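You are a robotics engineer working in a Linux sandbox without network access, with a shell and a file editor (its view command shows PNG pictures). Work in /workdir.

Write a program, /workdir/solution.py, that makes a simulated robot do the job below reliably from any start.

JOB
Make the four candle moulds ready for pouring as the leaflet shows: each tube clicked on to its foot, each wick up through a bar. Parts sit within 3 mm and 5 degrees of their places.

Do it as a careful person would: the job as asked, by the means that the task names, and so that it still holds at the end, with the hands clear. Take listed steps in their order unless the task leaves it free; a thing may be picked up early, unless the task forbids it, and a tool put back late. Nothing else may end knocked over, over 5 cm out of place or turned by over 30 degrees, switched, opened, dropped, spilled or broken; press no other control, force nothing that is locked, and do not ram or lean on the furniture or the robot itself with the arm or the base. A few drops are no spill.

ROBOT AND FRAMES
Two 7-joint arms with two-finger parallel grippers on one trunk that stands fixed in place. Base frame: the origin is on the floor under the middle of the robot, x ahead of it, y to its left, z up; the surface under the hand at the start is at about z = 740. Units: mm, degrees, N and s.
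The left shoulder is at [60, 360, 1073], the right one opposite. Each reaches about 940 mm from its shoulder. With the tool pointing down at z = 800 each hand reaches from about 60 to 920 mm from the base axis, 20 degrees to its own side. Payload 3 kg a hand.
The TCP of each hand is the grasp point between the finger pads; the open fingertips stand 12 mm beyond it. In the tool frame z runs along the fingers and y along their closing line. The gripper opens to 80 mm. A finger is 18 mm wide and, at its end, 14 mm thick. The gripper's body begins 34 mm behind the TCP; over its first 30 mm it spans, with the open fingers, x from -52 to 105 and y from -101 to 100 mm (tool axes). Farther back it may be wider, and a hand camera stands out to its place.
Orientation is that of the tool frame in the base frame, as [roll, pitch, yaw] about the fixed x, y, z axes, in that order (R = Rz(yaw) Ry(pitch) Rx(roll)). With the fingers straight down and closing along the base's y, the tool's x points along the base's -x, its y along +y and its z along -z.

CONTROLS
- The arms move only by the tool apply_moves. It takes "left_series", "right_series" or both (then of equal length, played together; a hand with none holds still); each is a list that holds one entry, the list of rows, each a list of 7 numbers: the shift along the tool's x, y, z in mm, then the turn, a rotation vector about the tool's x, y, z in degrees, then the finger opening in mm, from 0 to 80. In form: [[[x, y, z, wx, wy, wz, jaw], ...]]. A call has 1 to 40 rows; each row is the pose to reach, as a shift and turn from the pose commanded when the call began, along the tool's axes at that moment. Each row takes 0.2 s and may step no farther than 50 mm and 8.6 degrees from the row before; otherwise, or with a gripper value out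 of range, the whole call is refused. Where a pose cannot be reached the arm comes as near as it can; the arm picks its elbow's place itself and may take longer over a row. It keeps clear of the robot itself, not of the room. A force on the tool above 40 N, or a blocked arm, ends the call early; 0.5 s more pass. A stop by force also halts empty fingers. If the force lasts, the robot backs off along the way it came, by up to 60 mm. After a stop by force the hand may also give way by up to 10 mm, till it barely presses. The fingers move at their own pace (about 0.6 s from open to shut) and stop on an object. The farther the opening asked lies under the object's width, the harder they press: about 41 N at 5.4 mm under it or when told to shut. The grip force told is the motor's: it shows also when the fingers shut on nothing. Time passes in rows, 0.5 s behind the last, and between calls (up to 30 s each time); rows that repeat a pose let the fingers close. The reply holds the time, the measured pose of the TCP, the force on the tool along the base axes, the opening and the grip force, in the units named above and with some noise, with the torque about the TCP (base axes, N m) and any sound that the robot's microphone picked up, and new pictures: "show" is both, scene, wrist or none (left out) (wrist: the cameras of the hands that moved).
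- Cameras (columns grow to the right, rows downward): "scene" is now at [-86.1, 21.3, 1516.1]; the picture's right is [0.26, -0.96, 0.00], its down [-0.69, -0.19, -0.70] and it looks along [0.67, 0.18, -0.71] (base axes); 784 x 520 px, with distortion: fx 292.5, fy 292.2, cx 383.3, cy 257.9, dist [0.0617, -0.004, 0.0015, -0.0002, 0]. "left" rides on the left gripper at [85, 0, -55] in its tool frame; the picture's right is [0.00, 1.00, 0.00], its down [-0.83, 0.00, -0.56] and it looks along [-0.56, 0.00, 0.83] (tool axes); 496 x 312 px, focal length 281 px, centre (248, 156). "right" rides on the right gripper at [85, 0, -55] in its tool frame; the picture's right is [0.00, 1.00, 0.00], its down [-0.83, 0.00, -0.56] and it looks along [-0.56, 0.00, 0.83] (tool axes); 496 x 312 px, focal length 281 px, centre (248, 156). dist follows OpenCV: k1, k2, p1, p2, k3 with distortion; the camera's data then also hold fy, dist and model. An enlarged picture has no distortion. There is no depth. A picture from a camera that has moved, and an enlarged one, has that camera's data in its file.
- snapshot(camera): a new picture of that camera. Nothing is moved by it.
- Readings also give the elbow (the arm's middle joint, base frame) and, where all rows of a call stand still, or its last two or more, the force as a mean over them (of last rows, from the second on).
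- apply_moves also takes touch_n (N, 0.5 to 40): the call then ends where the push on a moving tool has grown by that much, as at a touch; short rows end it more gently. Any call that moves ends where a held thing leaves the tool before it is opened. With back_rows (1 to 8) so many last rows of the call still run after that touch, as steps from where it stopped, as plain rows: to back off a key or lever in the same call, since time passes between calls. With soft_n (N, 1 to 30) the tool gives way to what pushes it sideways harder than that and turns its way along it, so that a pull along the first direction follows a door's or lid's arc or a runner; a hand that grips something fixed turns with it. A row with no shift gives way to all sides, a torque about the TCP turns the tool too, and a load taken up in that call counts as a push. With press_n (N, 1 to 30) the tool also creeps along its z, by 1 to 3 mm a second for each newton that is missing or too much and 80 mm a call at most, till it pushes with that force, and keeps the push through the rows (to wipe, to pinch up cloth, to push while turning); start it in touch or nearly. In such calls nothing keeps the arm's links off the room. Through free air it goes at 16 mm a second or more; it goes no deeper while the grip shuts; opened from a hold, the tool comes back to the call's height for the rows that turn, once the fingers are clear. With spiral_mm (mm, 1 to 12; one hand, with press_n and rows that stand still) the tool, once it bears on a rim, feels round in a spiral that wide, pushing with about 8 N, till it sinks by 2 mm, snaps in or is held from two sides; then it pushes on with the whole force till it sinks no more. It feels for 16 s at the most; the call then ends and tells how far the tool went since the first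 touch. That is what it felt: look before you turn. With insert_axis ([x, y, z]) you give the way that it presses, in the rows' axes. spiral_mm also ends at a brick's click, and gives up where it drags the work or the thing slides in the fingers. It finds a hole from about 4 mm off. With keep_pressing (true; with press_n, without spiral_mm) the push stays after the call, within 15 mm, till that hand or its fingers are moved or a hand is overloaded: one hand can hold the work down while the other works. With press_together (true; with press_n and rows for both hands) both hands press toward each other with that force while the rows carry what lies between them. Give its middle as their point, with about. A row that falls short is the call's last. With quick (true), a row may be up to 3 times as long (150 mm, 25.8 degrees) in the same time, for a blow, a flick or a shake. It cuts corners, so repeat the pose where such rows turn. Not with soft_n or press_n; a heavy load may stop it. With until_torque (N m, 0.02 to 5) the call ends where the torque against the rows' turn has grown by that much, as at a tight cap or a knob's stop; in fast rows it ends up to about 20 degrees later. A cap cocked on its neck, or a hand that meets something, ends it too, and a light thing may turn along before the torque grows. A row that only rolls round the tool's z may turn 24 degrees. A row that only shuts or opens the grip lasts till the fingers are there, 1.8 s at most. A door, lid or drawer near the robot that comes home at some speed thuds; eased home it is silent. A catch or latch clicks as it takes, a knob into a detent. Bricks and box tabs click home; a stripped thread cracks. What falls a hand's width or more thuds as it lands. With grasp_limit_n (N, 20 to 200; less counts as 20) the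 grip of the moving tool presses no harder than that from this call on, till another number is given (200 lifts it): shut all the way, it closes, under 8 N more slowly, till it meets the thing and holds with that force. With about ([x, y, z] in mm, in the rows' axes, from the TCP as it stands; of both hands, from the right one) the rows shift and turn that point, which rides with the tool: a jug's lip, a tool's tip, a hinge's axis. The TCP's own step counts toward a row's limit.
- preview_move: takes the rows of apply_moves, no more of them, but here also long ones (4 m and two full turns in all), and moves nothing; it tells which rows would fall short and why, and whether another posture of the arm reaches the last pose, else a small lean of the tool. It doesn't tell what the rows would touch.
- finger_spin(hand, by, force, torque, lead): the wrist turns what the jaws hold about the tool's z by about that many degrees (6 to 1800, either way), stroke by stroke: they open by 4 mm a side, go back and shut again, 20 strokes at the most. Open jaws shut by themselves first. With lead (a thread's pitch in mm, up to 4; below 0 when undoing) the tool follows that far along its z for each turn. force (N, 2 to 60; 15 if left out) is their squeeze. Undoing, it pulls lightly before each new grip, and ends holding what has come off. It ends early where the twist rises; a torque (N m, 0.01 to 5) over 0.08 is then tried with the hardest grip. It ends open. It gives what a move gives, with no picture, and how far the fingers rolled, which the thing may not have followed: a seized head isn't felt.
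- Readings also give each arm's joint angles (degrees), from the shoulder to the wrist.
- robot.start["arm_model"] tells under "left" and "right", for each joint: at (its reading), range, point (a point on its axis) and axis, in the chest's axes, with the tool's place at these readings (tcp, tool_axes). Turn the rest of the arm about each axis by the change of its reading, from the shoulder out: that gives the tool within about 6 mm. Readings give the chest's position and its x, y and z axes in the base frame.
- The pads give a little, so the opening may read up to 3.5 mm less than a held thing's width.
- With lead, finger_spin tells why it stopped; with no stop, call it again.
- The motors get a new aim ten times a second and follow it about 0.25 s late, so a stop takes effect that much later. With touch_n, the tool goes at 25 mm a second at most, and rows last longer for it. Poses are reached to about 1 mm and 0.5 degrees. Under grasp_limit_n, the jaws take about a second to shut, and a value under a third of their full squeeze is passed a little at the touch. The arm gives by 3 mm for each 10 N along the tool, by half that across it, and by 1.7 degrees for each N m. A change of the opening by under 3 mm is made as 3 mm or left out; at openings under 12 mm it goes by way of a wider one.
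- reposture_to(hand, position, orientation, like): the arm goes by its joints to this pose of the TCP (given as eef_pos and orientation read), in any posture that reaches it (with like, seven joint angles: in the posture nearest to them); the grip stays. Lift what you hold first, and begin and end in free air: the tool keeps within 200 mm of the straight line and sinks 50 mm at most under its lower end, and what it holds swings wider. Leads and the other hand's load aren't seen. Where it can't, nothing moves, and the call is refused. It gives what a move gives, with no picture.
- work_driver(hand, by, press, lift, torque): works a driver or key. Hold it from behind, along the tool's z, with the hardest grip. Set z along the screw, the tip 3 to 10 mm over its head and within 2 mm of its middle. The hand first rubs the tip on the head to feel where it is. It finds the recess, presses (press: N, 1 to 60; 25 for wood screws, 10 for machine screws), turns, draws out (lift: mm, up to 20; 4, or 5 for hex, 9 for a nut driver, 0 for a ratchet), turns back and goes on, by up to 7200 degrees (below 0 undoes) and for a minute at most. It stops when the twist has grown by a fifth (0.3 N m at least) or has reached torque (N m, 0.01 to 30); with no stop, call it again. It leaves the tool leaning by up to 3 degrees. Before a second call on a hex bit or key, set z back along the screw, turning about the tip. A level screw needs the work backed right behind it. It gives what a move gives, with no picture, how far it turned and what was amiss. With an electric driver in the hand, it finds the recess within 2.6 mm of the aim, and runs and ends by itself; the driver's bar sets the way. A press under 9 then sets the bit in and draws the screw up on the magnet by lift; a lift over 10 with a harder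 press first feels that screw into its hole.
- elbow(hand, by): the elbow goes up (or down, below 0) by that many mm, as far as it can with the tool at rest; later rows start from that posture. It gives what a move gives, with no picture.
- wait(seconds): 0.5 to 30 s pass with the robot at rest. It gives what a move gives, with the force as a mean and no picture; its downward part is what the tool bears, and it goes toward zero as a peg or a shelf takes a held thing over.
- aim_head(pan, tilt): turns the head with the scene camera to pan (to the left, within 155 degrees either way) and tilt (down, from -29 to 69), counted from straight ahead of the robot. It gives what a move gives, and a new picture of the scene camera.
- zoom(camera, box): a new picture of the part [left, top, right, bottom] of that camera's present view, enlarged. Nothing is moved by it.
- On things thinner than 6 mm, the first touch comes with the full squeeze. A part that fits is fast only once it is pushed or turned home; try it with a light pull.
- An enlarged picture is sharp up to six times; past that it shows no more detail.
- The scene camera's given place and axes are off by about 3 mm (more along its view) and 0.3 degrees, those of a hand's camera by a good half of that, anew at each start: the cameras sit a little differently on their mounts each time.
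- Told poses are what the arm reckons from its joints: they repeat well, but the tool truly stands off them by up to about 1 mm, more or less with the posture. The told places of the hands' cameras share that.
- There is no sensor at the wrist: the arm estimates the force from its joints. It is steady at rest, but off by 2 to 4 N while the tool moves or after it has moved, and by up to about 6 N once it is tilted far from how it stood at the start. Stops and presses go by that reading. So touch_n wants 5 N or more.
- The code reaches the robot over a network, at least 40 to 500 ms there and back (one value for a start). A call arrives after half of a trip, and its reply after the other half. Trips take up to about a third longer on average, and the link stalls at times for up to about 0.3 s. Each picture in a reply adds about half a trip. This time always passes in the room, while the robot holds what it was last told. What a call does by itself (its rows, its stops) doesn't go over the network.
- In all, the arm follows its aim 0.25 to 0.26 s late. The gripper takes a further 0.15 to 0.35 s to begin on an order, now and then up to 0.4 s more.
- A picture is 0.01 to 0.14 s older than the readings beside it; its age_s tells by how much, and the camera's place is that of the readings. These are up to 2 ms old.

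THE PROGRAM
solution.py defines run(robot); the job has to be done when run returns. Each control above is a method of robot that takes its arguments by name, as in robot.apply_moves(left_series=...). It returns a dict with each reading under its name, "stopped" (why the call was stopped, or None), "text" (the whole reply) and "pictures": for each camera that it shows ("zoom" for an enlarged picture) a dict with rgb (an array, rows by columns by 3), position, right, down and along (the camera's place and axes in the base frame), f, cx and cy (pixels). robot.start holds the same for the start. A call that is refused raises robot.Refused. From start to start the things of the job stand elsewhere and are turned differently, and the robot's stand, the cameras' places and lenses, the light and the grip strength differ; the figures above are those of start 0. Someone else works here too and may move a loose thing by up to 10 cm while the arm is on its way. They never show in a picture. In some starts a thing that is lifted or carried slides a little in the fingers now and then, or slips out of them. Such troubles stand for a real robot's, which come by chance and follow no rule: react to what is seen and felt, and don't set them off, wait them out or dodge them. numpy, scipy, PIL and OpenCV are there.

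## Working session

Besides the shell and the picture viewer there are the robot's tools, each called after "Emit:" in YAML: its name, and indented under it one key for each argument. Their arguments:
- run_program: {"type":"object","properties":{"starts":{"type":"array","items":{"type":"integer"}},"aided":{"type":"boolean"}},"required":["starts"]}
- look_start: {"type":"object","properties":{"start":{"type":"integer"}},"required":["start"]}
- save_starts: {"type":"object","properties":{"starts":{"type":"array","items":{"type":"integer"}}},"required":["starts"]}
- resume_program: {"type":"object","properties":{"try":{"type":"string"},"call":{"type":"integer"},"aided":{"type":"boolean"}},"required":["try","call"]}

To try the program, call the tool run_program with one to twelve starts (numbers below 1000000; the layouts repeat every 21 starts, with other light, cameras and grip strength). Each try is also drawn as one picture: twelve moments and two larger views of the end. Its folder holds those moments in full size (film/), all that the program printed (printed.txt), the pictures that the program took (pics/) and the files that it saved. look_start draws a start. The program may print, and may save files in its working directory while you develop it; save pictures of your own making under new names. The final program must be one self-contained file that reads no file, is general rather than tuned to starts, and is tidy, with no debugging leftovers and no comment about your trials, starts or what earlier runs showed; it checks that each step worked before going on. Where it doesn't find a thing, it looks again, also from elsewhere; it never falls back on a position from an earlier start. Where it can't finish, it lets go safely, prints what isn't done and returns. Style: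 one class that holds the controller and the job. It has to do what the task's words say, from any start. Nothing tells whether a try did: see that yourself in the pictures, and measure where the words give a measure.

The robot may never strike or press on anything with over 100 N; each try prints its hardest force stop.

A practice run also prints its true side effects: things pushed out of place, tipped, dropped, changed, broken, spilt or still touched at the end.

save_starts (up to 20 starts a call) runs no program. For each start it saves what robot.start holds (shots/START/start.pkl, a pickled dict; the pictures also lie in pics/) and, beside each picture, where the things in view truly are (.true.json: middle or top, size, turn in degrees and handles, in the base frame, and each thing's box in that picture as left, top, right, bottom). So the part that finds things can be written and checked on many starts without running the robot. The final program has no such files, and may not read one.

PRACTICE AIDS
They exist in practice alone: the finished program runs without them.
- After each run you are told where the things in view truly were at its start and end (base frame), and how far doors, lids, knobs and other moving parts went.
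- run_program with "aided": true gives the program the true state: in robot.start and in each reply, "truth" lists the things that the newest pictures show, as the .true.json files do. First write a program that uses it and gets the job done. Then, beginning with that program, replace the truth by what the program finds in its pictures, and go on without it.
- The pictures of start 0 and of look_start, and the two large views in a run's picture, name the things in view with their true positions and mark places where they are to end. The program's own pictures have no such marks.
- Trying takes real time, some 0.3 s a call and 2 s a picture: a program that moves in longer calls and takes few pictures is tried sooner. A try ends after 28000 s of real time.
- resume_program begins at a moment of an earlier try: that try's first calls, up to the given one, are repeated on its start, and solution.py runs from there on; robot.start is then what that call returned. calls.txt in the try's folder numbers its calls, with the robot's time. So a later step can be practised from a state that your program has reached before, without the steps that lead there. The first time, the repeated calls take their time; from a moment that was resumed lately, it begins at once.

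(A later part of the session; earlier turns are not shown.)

View /workdir/pics/all_scene.png

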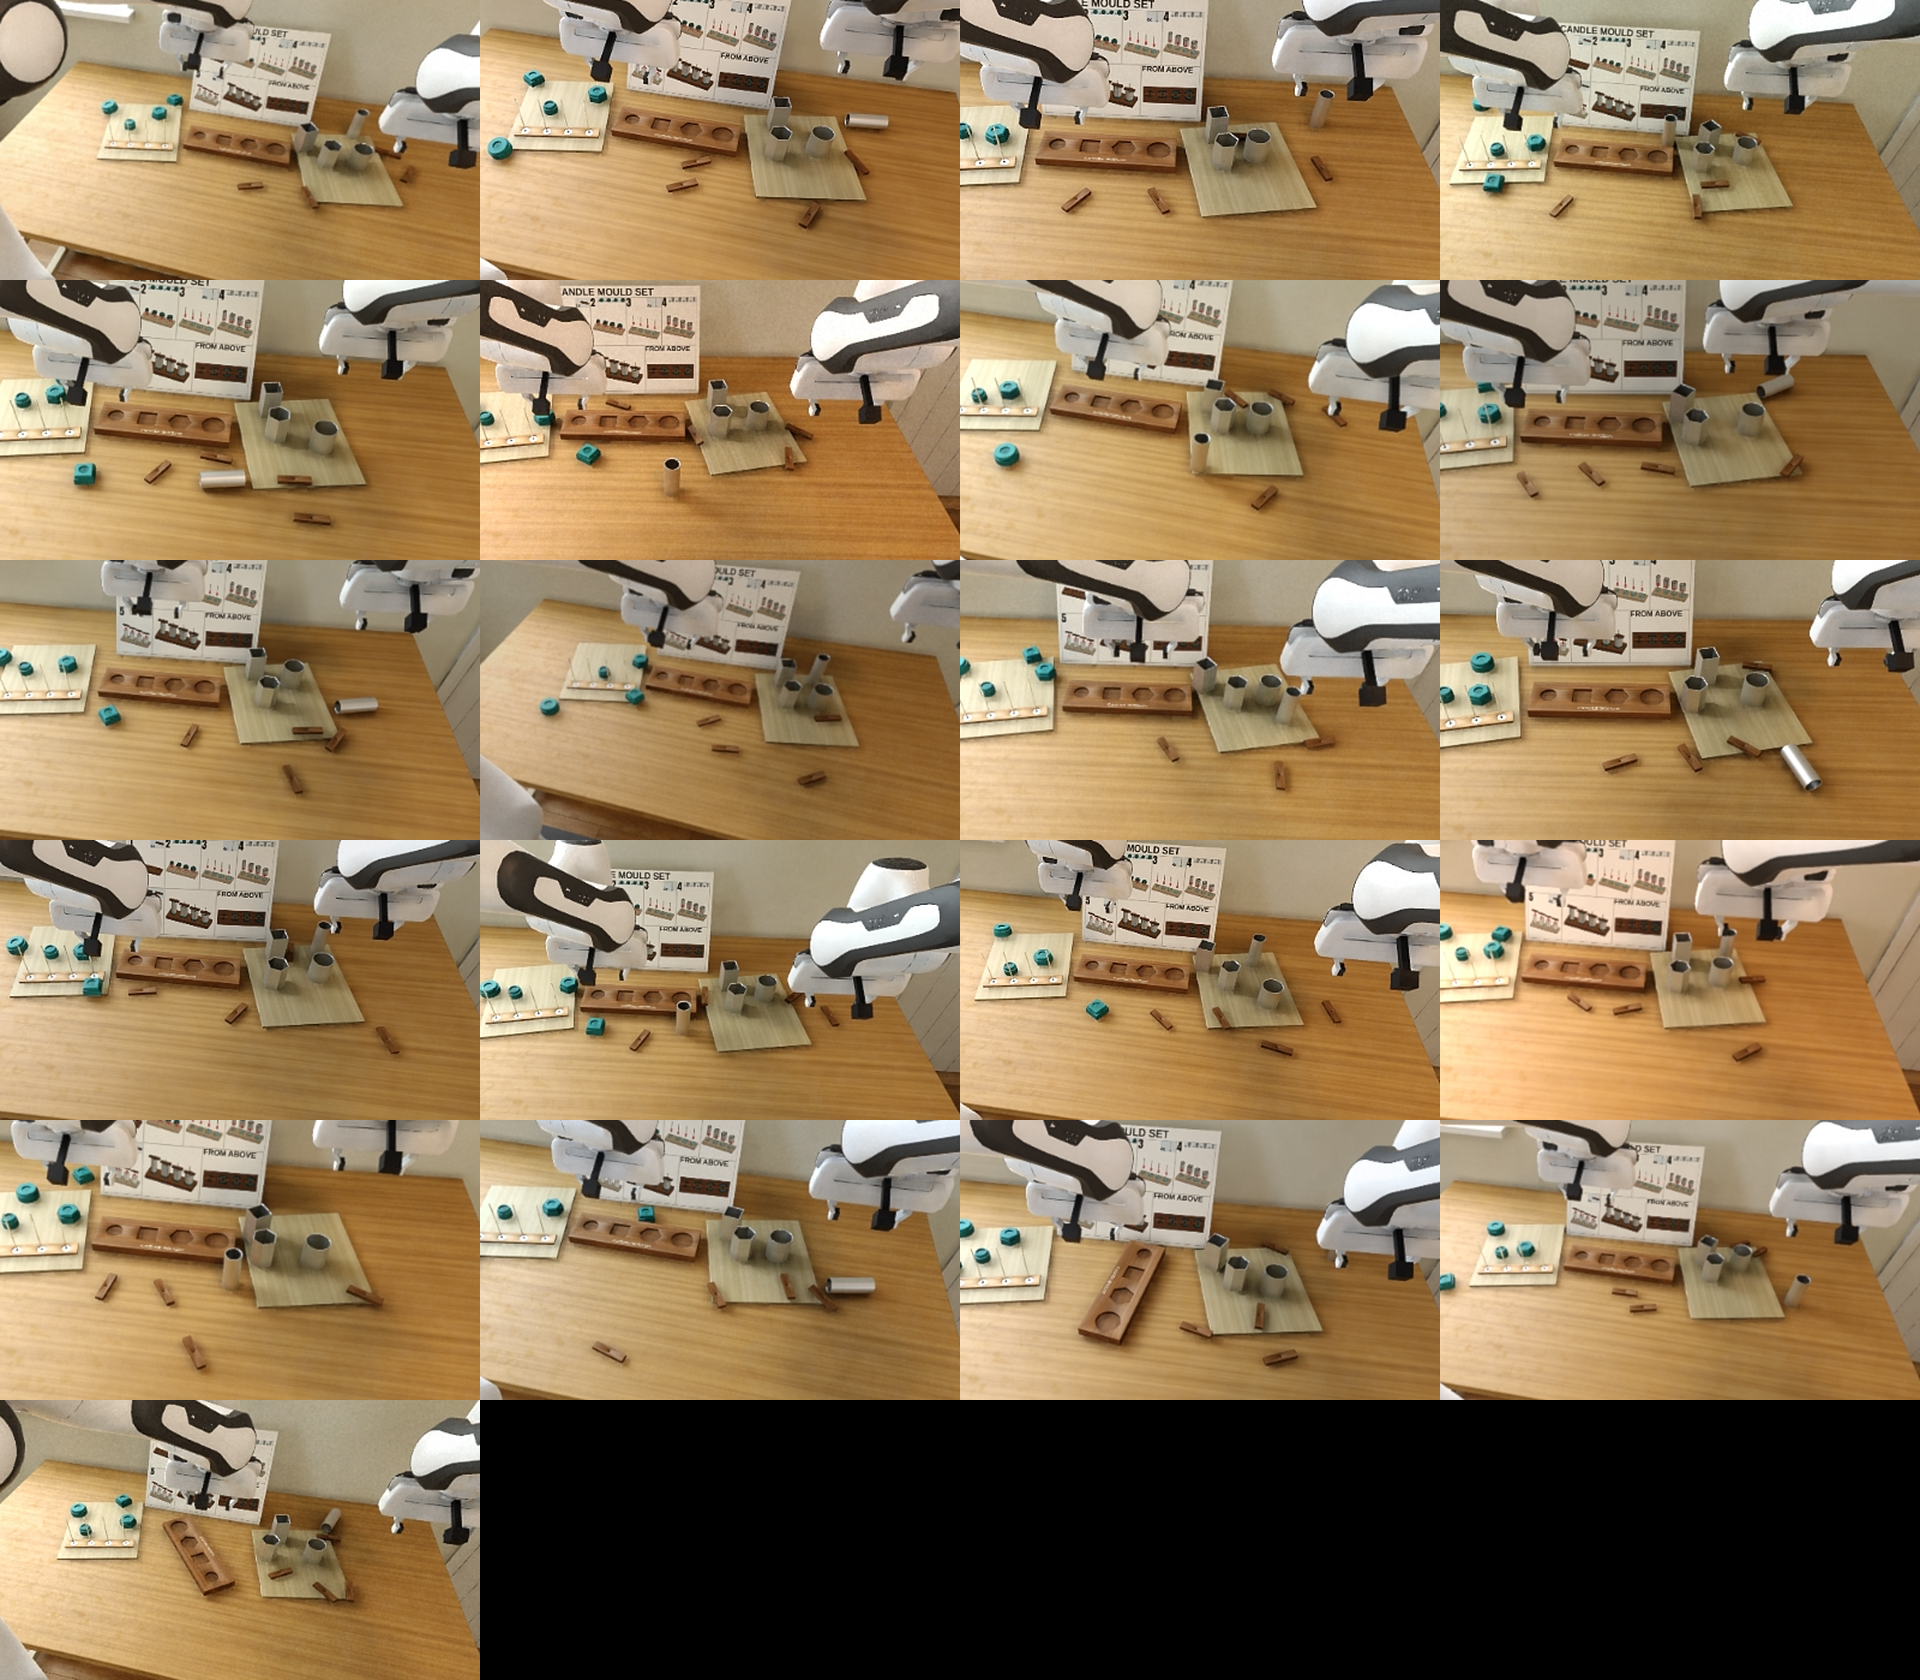

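```bash
cd /workdir; cat > tools/base_explore.py <<'E'
import numpy as np, pickle
from scipy.spatial.transform import Rotation as Rot
DOWN=np.diag([-1.,1,-1])
def Rz(a): return Rot.from_euler('z',a,degrees=True).as_matrix()
def Ry(a): return Rot.from_euler('y',a,degrees=True).as_matrix()
def Rx(a): return Rot.from_euler('x',a,degrees=True).as_matrix()
class C:
    def __init__(s,robot):
        s.r=robot; s.last=robot.start; s.jaw={'left':80,'right':80}; s.n=0
    def pose(s,h):
        return np.array(s.last[h+'_eef_pos'],float),Rot.from_euler('xyz',s.last[h+'_orientation'],degrees=True).as_matrix()
    def move(s,h,p=None,R=None,jaw=None,step=45,hold=0,**kw):
        p0,R0=s.pose(h)
        p=p0 if p is None else np.array(p,float); R=R0 if R is None else R
        if jaw is not None: s.jaw[h]=jaw
        d=R0.T@(p-p0); w=Rot.from_matrix(R0.T@R).as_rotvec(degrees=True)
        n=int(max(1,np.ceil(np.linalg.norm(d)/step),np.ceil(np.linalg.norm(w)/8)))
        rows=[[*map(float,d*k/n),*map(float,w*k/n),s.jaw[h]] for k in range(1,n+1)]
        rows+=[rows[-1]]*hold
        s.last=s.r.apply_moves(**{h+'_series':[rows]},**kw)
        q,_=s.pose(h)
        print('move',h,p.round(1),'->',q,s.last[h+'_orientation'],'F',s.last[h+'_force'],'gap',s.last[h+'_finger_gap'],s.last['stopped'],'t',s.last['t'])
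        return s.last
    def save(s,name,pic):
        pickle.dump(pic,open(name+'.pkl','wb'))
    def zoom_at(s,cam,P,half,name):
        pic=s.r.snapshot(camera=cam)['pictures'][cam] if not hasattr(s,'pic') or s.pic[0]!=(cam,s.last['t']) else s.pic[1]
        s.pic=((cam,s.last['t']),pic)
        d=np.array(P)-pic['position']; z=d@pic['along']
        u=pic['cx']+pic['f']*(d@pic['right'])/z; v=pic['cy']+pic['f']*(d@pic['down'])/z
        H,W=pic['rgb'].shape[:2]
        hv=half*pic['f']/z; hu=hv*W/H
        box=[max(0,int(u-hu)),max(0,int(v-hv)),min(W,int(u+hu)),min(H,int(v+hv))]
        r=s.r.zoom(camera=cam,box=box)
        z=r['pictures']['zoom']
        print('zoom',name,box,z['rgb'].shape,{k:v for k,v in z.items() if k!='rgb'},list(r.keys()) if s.n==0 else '', r['text'] if s.n==0 else '')
        s.n+=1
        return z
E
cat tools/base_explore.py > solution.py; cat >> solution.py <<'E'
def run(robot):
    c=C(robot)
    print(dir(robot))
    r=c.move('left',[600,560,1000]); print(r['text'])
    c.zoom_at('scene',[980,180,890],170,'leaf')
    c.zoom_at('scene',[990,280,930],90,'leaf')
    c.zoom_at('scene',[990,80,930],90,'leaf')
    c.zoom_at('scene',[950,280,820],90,'leaf')
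    c.zoom_at('scene',[950,80,820],90,'leaf')
    c.zoom_at('scene',[715,180,764],110,'base')
    c.zoom_at('scene',[740,-140,790],110,'tubes')
E
```

```text
(no output)
```

Emit:
run_program:
  starts: [1]
  aided: true

```text
start 1: the program ran to its end; ended at 4 s after 9 calls; force stops 0; side effects: none; picture: runs/003_start1/film.png
truly, at the start (base frame, mm): mould base middle [715.0, 180.0, 752.0], turned -90.0 degrees; slim mould foot middle [712.0, 538.0, 761.0], turned -55.0 degrees; tabbed wick middle [617.0, 567.0, 806.0], turned -78.0 degrees; wick bar middle [621.0, 109.0, 745.0], turned 120.0 degrees; square mould foot middle [826.0, 640.0, 761.0], turned 148.0 degrees; tabbed wick middle [629.0, 512.0, 806.0], turned -78.0 degrees; wick bar middle [713.0, -275.0, 751.0], turned -142.0 degrees; hexagon mould foot middle [801.0, 432.0, 761.0], turned -152.0 degrees; tabbed wick middle [640.0, 457.0, 806.0], turned -78.0 degrees; wick bar middle [540.0, 126.0, 745.0], turned -59.0 degrees; wide mould foot middle [537.0, 596.0, 759.0], turned 89.0 degrees; tabbed wick middle [652.0, 402.0, 806.0], turned -78.0 degrees; wick bar middle [526.0, -168.0, 745.0], turned -24.0 degrees; slim mould tube middle [870.0, -307.0, 758.0], turned -173.0 degrees; square mould tube middle [803.0, -75.0, 789.0], turned -78.0 degrees; hexagon mould tube middle [698.0, -81.0, 784.0], turned 107.0 degrees
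truly, at the end (base frame, mm): mould base middle [715.0, 180.0, 752.0], turned -90.0 degrees; slim mould foot middle [712.0, 538.0, 761.0], turned -55.0 degrees; tabbed wick middle [617.0, 567.0, 806.0], turned -78.0 degrees; wick bar middle [621.0, 109.0, 745.0], turned 120.0 degrees; square mould foot middle [826.0, 640.0, 761.0], turned 148.0 degrees; tabbed wick middle [629.0, 512.0, 806.0], turned -78.0 degrees; wick bar middle [713.0, -275.0, 751.0], turned -142.0 degrees; hexagon mould foot middle [801.0, 432.0, 761.0], turned -152.0 degrees; tabbed wick middle [640.0, 457.0, 806.0], turned -78.0 degrees; wick bar middle [540.0, 126.0, 745.0], turned -59.0 degrees; wide mould foot middle [537.0, 596.0, 759.0], turned 89.0 degrees; tabbed wick middle [652.0, 402.0, 806.0], turned -78.0 degrees; wick bar middle [526.0, -168.0, 745.0], turned -24.0 degrees; slim mould tube middle [870.0, -307.0, 758.0], turned -173.0 degrees; square mould tube middle [803.0, -75.0, 789.0], turned -78.0 degrees; hexagon mould tube middle [698.0, -81.0, 784.0], turned 107.0 degrees
0.01]
right_finger_gap: 80.0
right_gripper_force: 0.1
right_joint angles: [12.8, 3.6, 5.0, 112.6, -0.2, 63.9, 17.8]
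right_elbow: [157.9, -330.9, 1382.9]
left joints allow a turn about the tool's z of: [190.0, -140.0]
chest position: [-0.2, -0.3, 1072.9]
chest axes: [[1.0, 0.0001, 0.0001], [-0.0001, 1.0, 0.0003], [-0.0001, -0.0003, 1.0]]
head pan, tilt: [14.0, 47.5]
zoom leaf [338, 99, 488, 198] (521, 784, 3) {'position': array([ -87.2,   19. , 1513.5]), 'right': array([ 2.428e-01, -9.701e-01, -1.000e-04]), 'down': array([-0.7156, -0.179 , -0.6752]), 'along': array([ 0.655 ,  0.164 , -0.7377]), 'f': 1823.0, 'cx': 237.4, 'cy': 830.2, 'age_s': 0.021} ['stopped', 'text', '5.26 times; it has an f, cx and cy of its own', 'truth', 'pictures'] 5.26 times; it has an f, cx and cy of its own
zoom leaf [345, 106, 425, 159] (521, 784, 3) {'position': array([ -87.1,   19.3, 1513.5]), 'right': array([ 2.428e-01, -9.701e-01,  1.000e-04]), 'down': array([-0.7156, -0.1791, -0.6751]), 'along': array([ 0.6549,  0.1639, -0.7377]), 'f': 3418.2, 'cx': 375.2, 'cy': 1487.8, 'age_s': 0.014}  
zoom leaf [403, 113, 485, 167] (521, 784, 3) {'position': array([ -87.2,   19.1, 1513.5]), 'right': array([ 0.2428, -0.9701,  0.    ]), 'down': array([-0.7156, -0.1791, -0.6751]), 'along': array([ 0.6549,  0.1639, -0.7377]), 'f': 3345.3, 'cx': -188.7, 'cy': 1388.6, 'age_s': 0.041}  
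zoom leaf [344, 142, 421, 193] (521, 784, 3) {'position': array([ -87.2,   19.2, 1513.5]), 'right': array([ 0.2428, -0.9701,  0.    ]), 'down': array([-0.7156, -0.1791, -0.6751]), 'along': array([ 0.6549,  0.1639, -0.7377]), 'f': 3541.0, 'cx': 399.9, 'cy': 1179.8, 'age_s': 0.044}  
zoom leaf [399, 149, 478, 201] (521, 784, 3) {'position': array([ -87.2,   19.2, 1513.5]), 'right': array([ 0.2427, -0.9701,  0.    ]), 'down': array([-0.7156, -0.1791, -0.6751]), 'along': array([ 0.6549,  0.1639, -0.7377]), 'f': 3462.9, 'cx': -155.9, 'cy': 1084.7, 'age_s': 0.037}  
zoom base [343, 192, 447, 262] (521, 784, 3) {'position': array([ -87.2,   19.2, 1513.5]), 'right': array([ 0.2428, -0.9701,  0.    ]), 'down': array([-0.7156, -0.1791, -0.6751]), 'along': array([ 0.6549,  0.1639, -0.7377]), 'f': 2581.6, 'cx': 305.3, 'cy': 489.9, 'age_s': 0.04}  
zoom tubes [445, 196, 555, 269] (521, 784, 3) {'position': array([ -87.2,   19.2, 1513.5]), 'right': array([ 0.2427, -0.9701,  0.    ]), 'down': array([-0.7156, -0.1791, -0.6751]), 'along': array([ 0.6549,  0.1639, -0.7377]), 'f': 2480.9, 'cx': -433.5, 'cy': 441.5, 'age_s': 0.033}
```

```bash
cd /workdir; ls -R runs; cat runs/003_start1/printed.txt | head -40; cat runs/003_start1/calls.txt
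```

```text
runs:
003_start1

runs/003_start1:
calls.txt
film
film.png
pics
printed.txt
solution.py

runs/003_start1/film:
00_0s.png
01_0s.png
02_0s.png
03_2s.png
04_2s.png
05_2s.png
06_2s.png
07_2s.png
08_2s.png
09_4s.png
10_4s.png
11_4s.png

runs/003_start1/pics:
000_left.json
000_left.png
000_right.json
000_right.png
000_scene.json
000_scene.png
002_scene.json
002_scene.png
003_zoom.json
003_zoom.png
004_zoom.json
004_zoom.png
005_zoom.json
005_zoom.png
006_zoom.json
006_zoom.png
007_zoom.json
007_zoom.png
008_zoom.json
008_zoom.png
009_zoom.json
009_zoom.png
['Refused', '__class__', '__delattr__', '__dict__', '__dir__', '__doc__', '__eq__', '__firstlineno__', '__format__', '__ge__', '__getattr__', '__getattribute__', '__getstate__', '__gt__', '__hash__', '__init__', '__init_subclass__', '__le__', '__lt__', '__module__', '__ne__', '__new__', '__reduce__', '__reduce_ex__', '__repr__', '__setattr__', '__sizeof__', '__static_attributes__', '__str__', '__subclasshook__', '__weakref__', '_answer', '_n', 'start']
move left [ 600.  560. 1000.] -> [ 600.1  559.8 1000.8] [-179.9, 0.0, 179.9] F [2.4, -1.7, 0.2] gap 80.0 None t 2.2
t: 2.2
left_eef_pos: [600.1, 559.8, 1000.8]
left_orientation: [-179.9, 0.0, 179.9]
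left_force: [2.4, -1.7, 0.2]
left_ft_torque: [0.2, 0.14, 0.02]
left_finger_gap: 80.0
left_gripper_force: 0.0
left_joint angles: [-10.1, 9.3, -10.6, 117.7, 2.3, 53.3, -22.1]
left_elbow: [187.1, 397.9, 1372.1]
right_eef_pos: [604.0, -187.0, 1080.9]
right_orientation: [179.9, -0.1, -180.0]
right_force: [-0.1, 0.3, -0.9]
right_ft_torque: [0.03, -0.03, -0.01]
right_finger_gap: 80.0
right_gripper_force: 0.1
right_joint angles: [12.8, 3.6, 5.0, 112.6, -0.2, 63.9, 17.8]
right_elbow: [157.9, -330.9, 1382.9]
left joints allow a turn about the tool's z of: [190.0, -140.0]
chest position: [-0.2, -0.3, 1072.9]
chest axes: [[1.0, 0.0001, 0.0001], [-0.0001, 1.0, 0.0003], [-0.0001, -0.0003, 1.0]]
head pan, tilt: [14.0, 47.5]
zoom leaf [338, 99, 488, 198] (521, 784, 3) {'position': array([ -87.2,   19. , 1513.5]), 'right': array([ 2.428e-01, -9.701e-01, -1.000e-04]), 'down': array([-0.7156, -0.179 , -0.6752]), 'along': array([ 0.655 ,  0.164 , -0.7377]), 'f': 1823.0, 'cx': 237.4, 'cy': 830.2, 'age_s': 0.021} ['stopped', 'text', '5.26 times; it has an f, cx and cy of its own', 'truth', 'pictures'] 5.26 times; it has an f, cx and cy of its own
zoom leaf [345, 106, 425, 159] (521, 784, 3) {'position': array([ -87.1,   19.3, 1513.5]), 'right': array([ 2.428e-01, -9.701e-01,  1.000e-04]), 'down': array([-0.7156, -0.1791, -0.6751]), 'along': array([ 0.6549,  0.1639, -0.7377]), 'f': 3418.2, 'cx': 375.2, 'cy': 1487.8, 'age_s': 0.014}  
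zoom leaf [403, 113, 485, 167] (521, 784, 3) {'position': array([ -87.2,   19.1, 1513.5]), 'right': array([ 0.2428, -0.9701,  0.    ]), 'down': array([-0.7156, -0.1791, -0.6751]), 'along': array([ 0.6549,  0.1639, -0.7377]), 'f': 3345.3, 'cx': -188.7, 'cy': 1388.6, 'age_s': 0.041}  
zoom leaf [344, 142, 421, 193] (521, 784, 3) {'position': array([ -87.2,   19.2, 1513.5]), 'right': array([ 0.2428, -0.9701,  0.    ]), 'down': array([-0.7156, -0.1791, -0.6751]), 'along': array([ 0.6549,  0.1639, -0.7377]), 'f': 3541.0, 'cx': 399.9, 'cy': 1179.8, 'age_s': 0.044}  
zoom leaf [399, 149, 478, 201] (521, 784, 3) {'position': array([ -87.2,   19.2, 1513.5]), 'right': array([ 0.2427, -0.9701,  0.    ]), 'down': array([-0.7156, -0.1791, -0.6751]), 'along': array([ 0.6549,  0.1639, -0.7377]), 'f': 3462.9, 'cx': -155.9, 'cy': 1084.7, 'age_s': 0.037}  
zoom base [343, 192, 447, 262] (521, 784, 3) {'position': array([ -87.2,   19.2, 1513.5]), 'right': array([ 0.2428, -0.9701,  0.    ]), 'down': array([-0.7156, -0.1791, -0.6751]), 'along': array([ 0.6549,  0.1639, -0.7377]), 'f': 2581.6, 'cx': 305.3, 'cy': 489.9, 'age_s': 0.04}  
zoom tubes [445, 196, 555, 269] (521, 784, 3) {'position': array([ -87.2,   19.2, 1513.5]), 'right': array([ 0.2427, -0.9701,  0.    ]), 'down': array([-0.7156, -0.1791, -0.6751]), 'along': array([ 0.6549,  0.1639, -0.7377]), 'f': 2480.9, 'cx': -433.5, 'cy': 441.5, 'age_s': 0.033}  
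1 2.2 s apply_moves
2 2.3 s snapshot
3 2.4 s zoom
4 2.6 s zoom
5 2.8 s zoom
6 2.9 s zoom
7 3.1 s zoom
8 3.3 s zoom
9 3.4 s zoom
```

View /workdir/runs/003_start1/film.png

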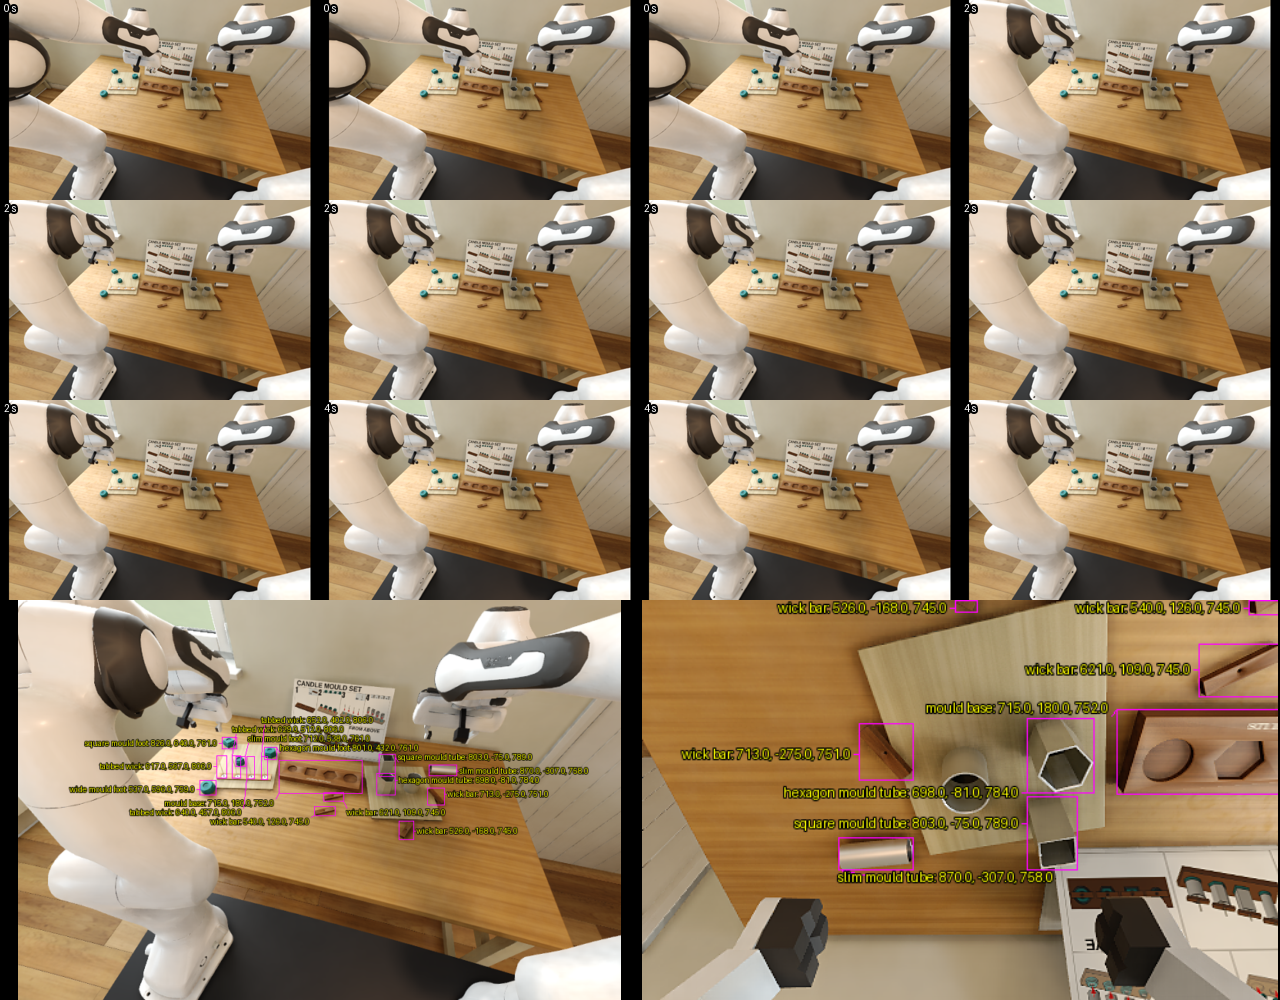

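View /workdir/runs/003_start1/pics/003_zoom.png

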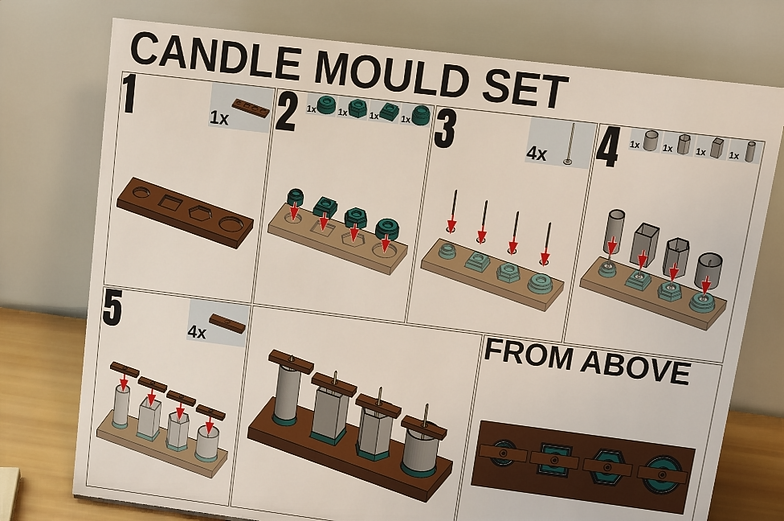

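```bash
cd /workdir; cat > tools/mont.py <<'E'
import sys
from PIL import Image, ImageDraw
out=sys.argv[1]; cols=int(sys.argv[2]); sc=float(sys.argv[3]); fs=sys.argv[4:]
ims=[Image.open(f).convert('RGB') for f in fs]
w=int(max(i.width for i in ims)*sc); h=int(max(i.height for i in ims)*sc)
W=Image.new('RGB',(cols*w,((len(ims)+cols-1)//cols)*h))
for k,(i,f) in enumerate(zip(ims,fs)):
    s=min(w/i.width,h/i.height)
    j=i.resize((int(i.width*s),int(i.height*s)),Image.LANCZOS); ImageDraw.Draw(j).text((3,3),f.split('/')[-1],fill=(255,255,0))
    W.paste(j,((k%cols)*w,(k//cols)*h))
W.save(out)
E
python3 tools/mont.py pics/m.png 2 1 runs/003_start1/pics/00[4-9]_zoom.png
```

```text
(no output)
```

View /workdir/pics/m.png

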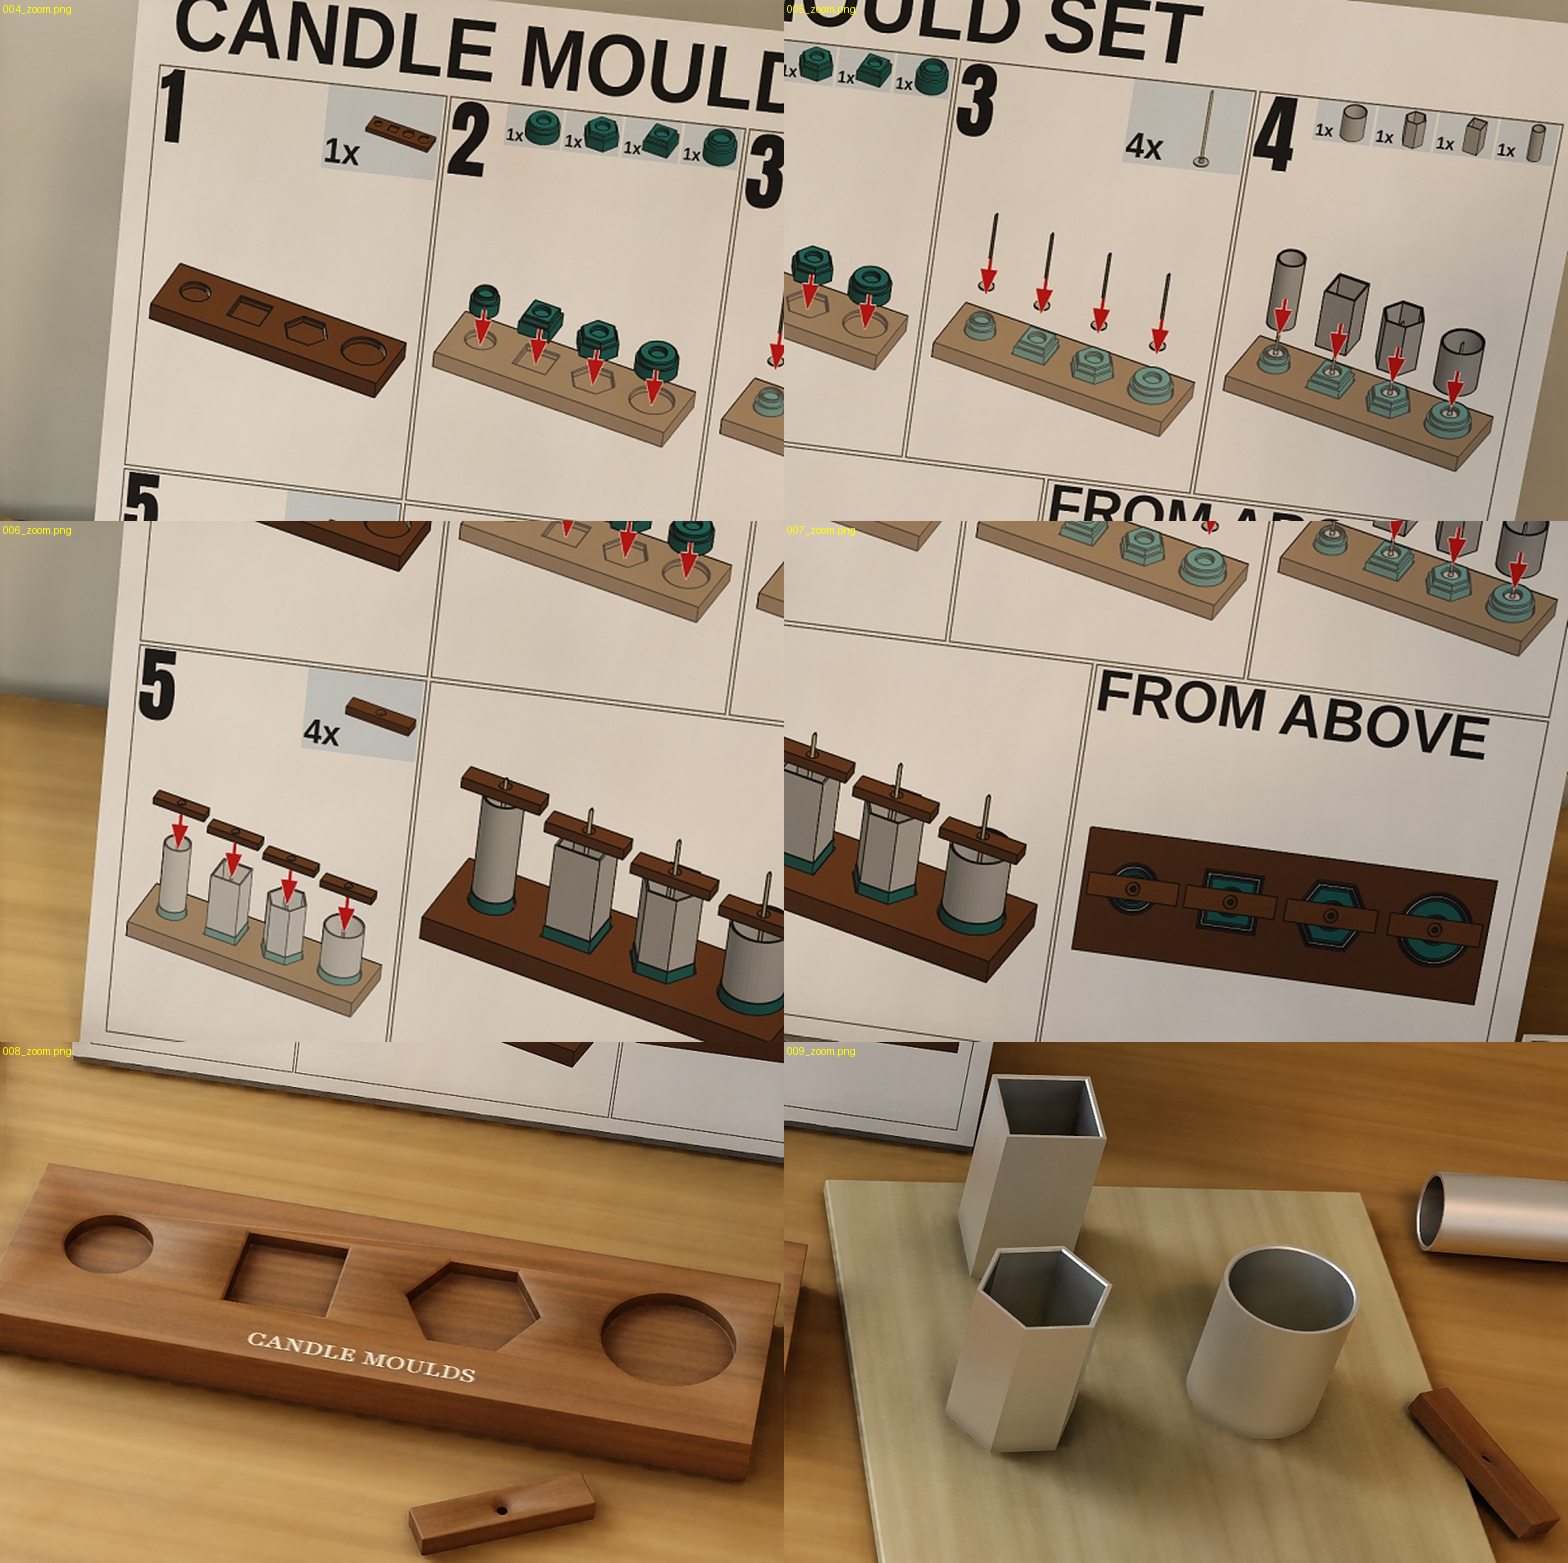

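```bash
cd /workdir; cat >> tools/base_explore.py <<'E'
    def look(s,h,P,dist,yaw=0,pitch=0,**kw):
        R=Rz(yaw)@Ry(pitch)@DOWN
        al=R@np.array([-0.5616,0,0.8274])
        p=np.array(P)-al*dist-R@np.array([85,0,-55.])
        return s.move(h,p,R,**kw)
E
cat tools/base_explore.py > solution.py; cat >> solution.py <<'E'
def run(robot):
    c=C(robot)
    c.look('left',[801,432,775],230,0,34)
    c.zoom_at('left',[801,432,775],36,'hexfoot')
    c.zoom_at('left',[712,538,775],30,'slimfoot')
    c.look('left',[826,640,775],230,0,34)
    c.zoom_at('left',[826,640,775],36,'sqfoot')
    c.look('left',[826,640,765],330,0,-10)
    c.zoom_at('left',[826,640,765],36,'sqfoot')
    c.zoom_at('left',[712,538,765],30,'slimfoot')
    c.look('left',[640,457,800],260,0,-20)
    c.zoom_at('left',[640,457,755],22,'tab')
    c.zoom_at('left',[640,457,855],22,'tip')
    c.zoom_at('left',[640,457,805],70,'wick')
    c.look('left',[540,126,750],200,0,34)
    c.zoom_at('left',[540,126,750],30,'bar')
    c.look('left',[715,180,764],260,0,34)
    c.zoom_at('left',[715,260,764],60,'base')
    c.zoom_at('left',[715,100,764],60,'base')
    c.move('left',[600,400,1050],DOWN)
    c.look('right',[698,-81,820],200,0,34)
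    c.zoom_at('right',[698,-81,820],36,'hextube')
    c.look('right',[803,-75,830],200,0,25)
    c.zoom_at('right',[803,-75,830],36,'sqtube')
    c.look('right',[870,-307,758],260,90,-10)
    c.zoom_at('right',[870,-340,758],36,'slim')
    c.move('right',[750,-307,1050],DOWN)
    c.look('right',[870,-307,758],330,-90,-10)
    c.zoom_at('right',[870,-270,758],36,'slim')
E
```

```text
(no output)
```

Emit:
run_program:
  starts: [1]
  aided: true

```text
start 1: the program ran to its end; ended at 32 s after 37 calls; force stops 0; side effects: none; picture: runs/004_start1/film.png
truly, at the start (base frame, mm): mould base middle [715.0, 180.0, 752.0], turned -90.0 degrees; slim mould foot middle [712.0, 538.0, 761.0], turned -55.0 degrees; tabbed wick middle [617.0, 567.0, 806.0], turned -78.0 degrees; wick bar middle [621.0, 109.0, 745.0], turned 120.0 degrees; square mould foot middle [826.0, 640.0, 761.0], turned 148.0 degrees; tabbed wick middle [629.0, 512.0, 806.0], turned -78.0 degrees; wick bar middle [713.0, -275.0, 751.0], turned -142.0 degrees; hexagon mould foot middle [801.0, 432.0, 761.0], turned -152.0 degrees; tabbed wick middle [640.0, 457.0, 806.0], turned -78.0 degrees; wick bar middle [540.0, 126.0, 745.0], turned -59.0 degrees; wide mould foot middle [537.0, 596.0, 759.0], turned 89.0 degrees; tabbed wick middle [652.0, 402.0, 806.0], turned -78.0 degrees; wick bar middle [526.0, -168.0, 745.0], turned -24.0 degrees; slim mould tube middle [870.0, -307.0, 758.0], turned -173.0 degrees; square mould tube middle [803.0, -75.0, 789.0], turned -78.0 degrees; hexagon mould tube middle [698.0, -81.0, 784.0], turned 107.0 degrees
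truly, at the end (base frame, mm): mould base middle [715.0, 180.0, 752.0], turned -90.0 degrees; slim mould foot middle [712.0, 538.0, 761.0], turned -55.0 degrees; tabbed wick middle [617.0, 567.0, 806.0], turned -78.0 degrees; wick bar middle [621.0, 109.0, 745.0], turned 120.0 degrees; square mould foot middle [826.0, 640.0, 761.0], turned 148.0 degrees; tabbed wick middle [629.0, 512.0, 806.0], turned -78.0 degrees; wick bar middle [713.0, -275.0, 751.0], turned -142.0 degrees; hexagon mould foot middle [801.0, 432.0, 761.0], turned -152.0 degrees; tabbed wick middle [640.0, 457.0, 806.0], turned -78.0 degrees; wick bar middle [540.0, 126.0, 745.0], turned -59.0 degrees; wide mould foot middle [537.0, 596.0, 759.0], turned 89.0 degrees; tabbed wick middle [652.0, 402.0, 806.0], turned -78.0 degrees; wick bar middle [526.0, -168.0, 745.0], turned -24.0 degrees; slim mould tube middle [870.0, -307.0, 758.0], turned -173.0 degrees; square mould tube middle [803.0, -75.0, 789.0], turned -78.0 degrees; hexagon mould tube middle [698.0, -81.0, 784.0], turned 107.0 degrees
30.9] -> [711.2 167.  912.9] [-179.9, -34.0, 180.0] F [3.6, -2.1, 0.1] gap 80.0 None t 14.4
zoom base [245, 135, 466, 274] (312, 496, 3) {'position': array([ 671.7,  167. , 1006.3]), 'right': array([-2.0e-04,  1.0e+00, -2.1e-03]), 'down': array([1.0e+00, 2.0e-04, 2.7e-03]), 'along': array([ 0.0027, -0.0021, -1.    ]), 'f': 629.7, 'cx': 6.7, 'cy': 47.1, 'age_s': 0.033}  
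zoom base [60, 135, 281, 274] (312, 496, 3) {'position': array([ 671.6,  167. , 1006.3]), 'right': array([-2.0e-04,  1.0e+00, -2.1e-03]), 'down': array([1.0e+00, 2.0e-04, 2.4e-03]), 'along': array([ 0.0024, -0.0021, -1.    ]), 'f': 629.7, 'cx': 421.9, 'cy': 47.1, 'age_s': 0.026}  
move left [ 600.  400. 1050.] -> [ 600.8  400.  1049.9] [-179.8, 0.0, -179.9] F [3.0, 0.2, -1.3] gap 80.0 None t 18.2
move right [737.1 -81.  926.9] -> [ 711.  -100.9  955.8] [-179.8, -27.6, 179.8] F [0.6, -1.1, -1.7] gap 80.0 None t 20.5
zoom hextube [202, 124, 343, 213] (312, 496, 3) {'position': array([ 661.2, -100.4, 1044.5]), 'right': array([ 0.0018,  1.    , -0.0045]), 'down': array([ 0.9934, -0.0012,  0.115 ]), 'along': array([ 0.115 , -0.0047, -0.9934]), 'f': 983.6, 'cx': 162.1, 'cy': 112.2, 'age_s': 0.026}  
move right [824.9 -75.  941.7] -> [ 711.  -101.2  955.8] [-179.8, -27.6, 179.8] F [0.7, -1.4, -1.6] gap 80.0 None t 21.7
zoom sqtube [210, 254, 350, 312] (312, 496, 3) {'position': array([ 661.2, -100.4, 1044.4]), 'right': array([ 0.0018,  1.    , -0.0045]), 'down': array([ 0.9934, -0.0013,  0.115 ]), 'along': array([ 0.115 , -0.0046, -0.9934]), 'f': 994.0, 'cx': 134.6, 'cy': -240.7, 'age_s': 0.025}  
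move right [ 870.  -394.9  905.1] -> [ 861.8 -380.2  906. ] [178.6, 8.6, -94.4] F [0.9, 0.7, -1.9] gap 80.0 None t 25.7
zoom slim [168, 73, 307, 161] (312, 496, 3) {'position': array([ 856.4, -472.5,  948.5]), 'right': array([-0.997 ,  0.0741,  0.0232]), 'down': array([0.0701, 0.7308, 0.6791]), 'along': array([ 0.0333,  0.6787, -0.7338]), 'f': 994.7, 'cx': 285.2, 'cy': 294.3, 'age_s': 0.041}  
move right [ 750. -307. 1050.] -> [ 750.  -308.2 1050.1] [180.0, 0.0, 179.8] F [-1.0, 1.2, 0.4] gap 80.0 None t 28.9
move right [ 870.  -170.3  955.3] -> [ 842.  -200.8  976.3] [-178.7, 7.9, 110.2] F [-0.5, 0.2, -1.6] gap 80.0 None t 31.6
zoom slim [202, 75, 307, 141] (312, 496, 3) {'position': array([ 811.3, -113.6, 1020.1]), 'right': array([ 0.9393,  0.3425, -0.0229]), 'down': array([ 0.2686, -0.6918,  0.6702]), 'along': array([ 0.2137, -0.6357, -0.7418]), 'f': 1325.3, 'cx': 217.3, 'cy': 382.7, 'age_s': 0.031}
```

```bash
cd /workdir; grep ^move runs/004_start1/printed.txt; python3 tools/mont.py pics/m.png 4 1 runs/004_start1/pics/*_zoom.png
```

```text
move left [840.  432.  911.9] -> [760.3 386.8 949.4] [179.8, -25.9, 180.0] F [2.9, -0.7, -1.0] gap 80.0 None t 2.8
move left [865.  640.  911.9] -> [760.  389.  948.3] [179.8, -26.0, 180.0] F [1.5, -0.4, -2.1] gap 80.0 None t 4.3
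move left [689.3 640.  962.3] -> [688.8 640.8 961.7] [-179.9, 10.1, -180.0] F [2.6, -1.0, -0.6] gap 80.0 None t 7.0
move left [527.9 457.  929.6] -> [527.4 456.1 930. ] [179.8, 19.9, -180.0] F [4.2, 0.5, -0.4] gap 80.0 None t 9.3
move left [579.1 126.  856.9] -> [579.  125.2 858.4] [-179.9, -34.0, 179.9] F [4.4, -1.3, 0.2] gap 80.0 None t 12.2
move left [754.  180.  930.9] -> [711.2 167.  912.9] [-179.9, -34.0, 180.0] F [3.6, -2.1, 0.1] gap 80.0 None t 14.4
move left [ 600.  400. 1050.] -> [ 600.8  400.  1049.9] [-179.8, 0.0, -179.9] F [3.0, 0.2, -1.3] gap 80.0 None t 18.2
move right [737.1 -81.  926.9] -> [ 711.  -100.9  955.8] [-179.8, -27.6, 179.8] F [0.6, -1.1, -1.7] gap 80.0 None t 20.5
move right [824.9 -75.  941.7] -> [ 711.  -101.2  955.8] [-179.8, -27.6, 179.8] F [0.7, -1.4, -1.6] gap 80.0 None t 21.7
move right [ 870.  -394.9  905.1] -> [ 861.8 -380.2  906. ] [178.6, 8.6, -94.4] F [0.9, 0.7, -1.9] gap 80.0 None t 25.7
move right [ 750. -307. 1050.] -> [ 750.  -308.2 1050.1] [180.0, 0.0, 179.8] F [-1.0, 1.2, 0.4] gap 80.0 None t 28.9
move right [ 870.  -170.3  955.3] -> [ 842.  -200.8  976.3] [-178.7, 7.9, 110.2] F [-0.5, 0.2, -1.6] gap 80.0 None t 31.6
```

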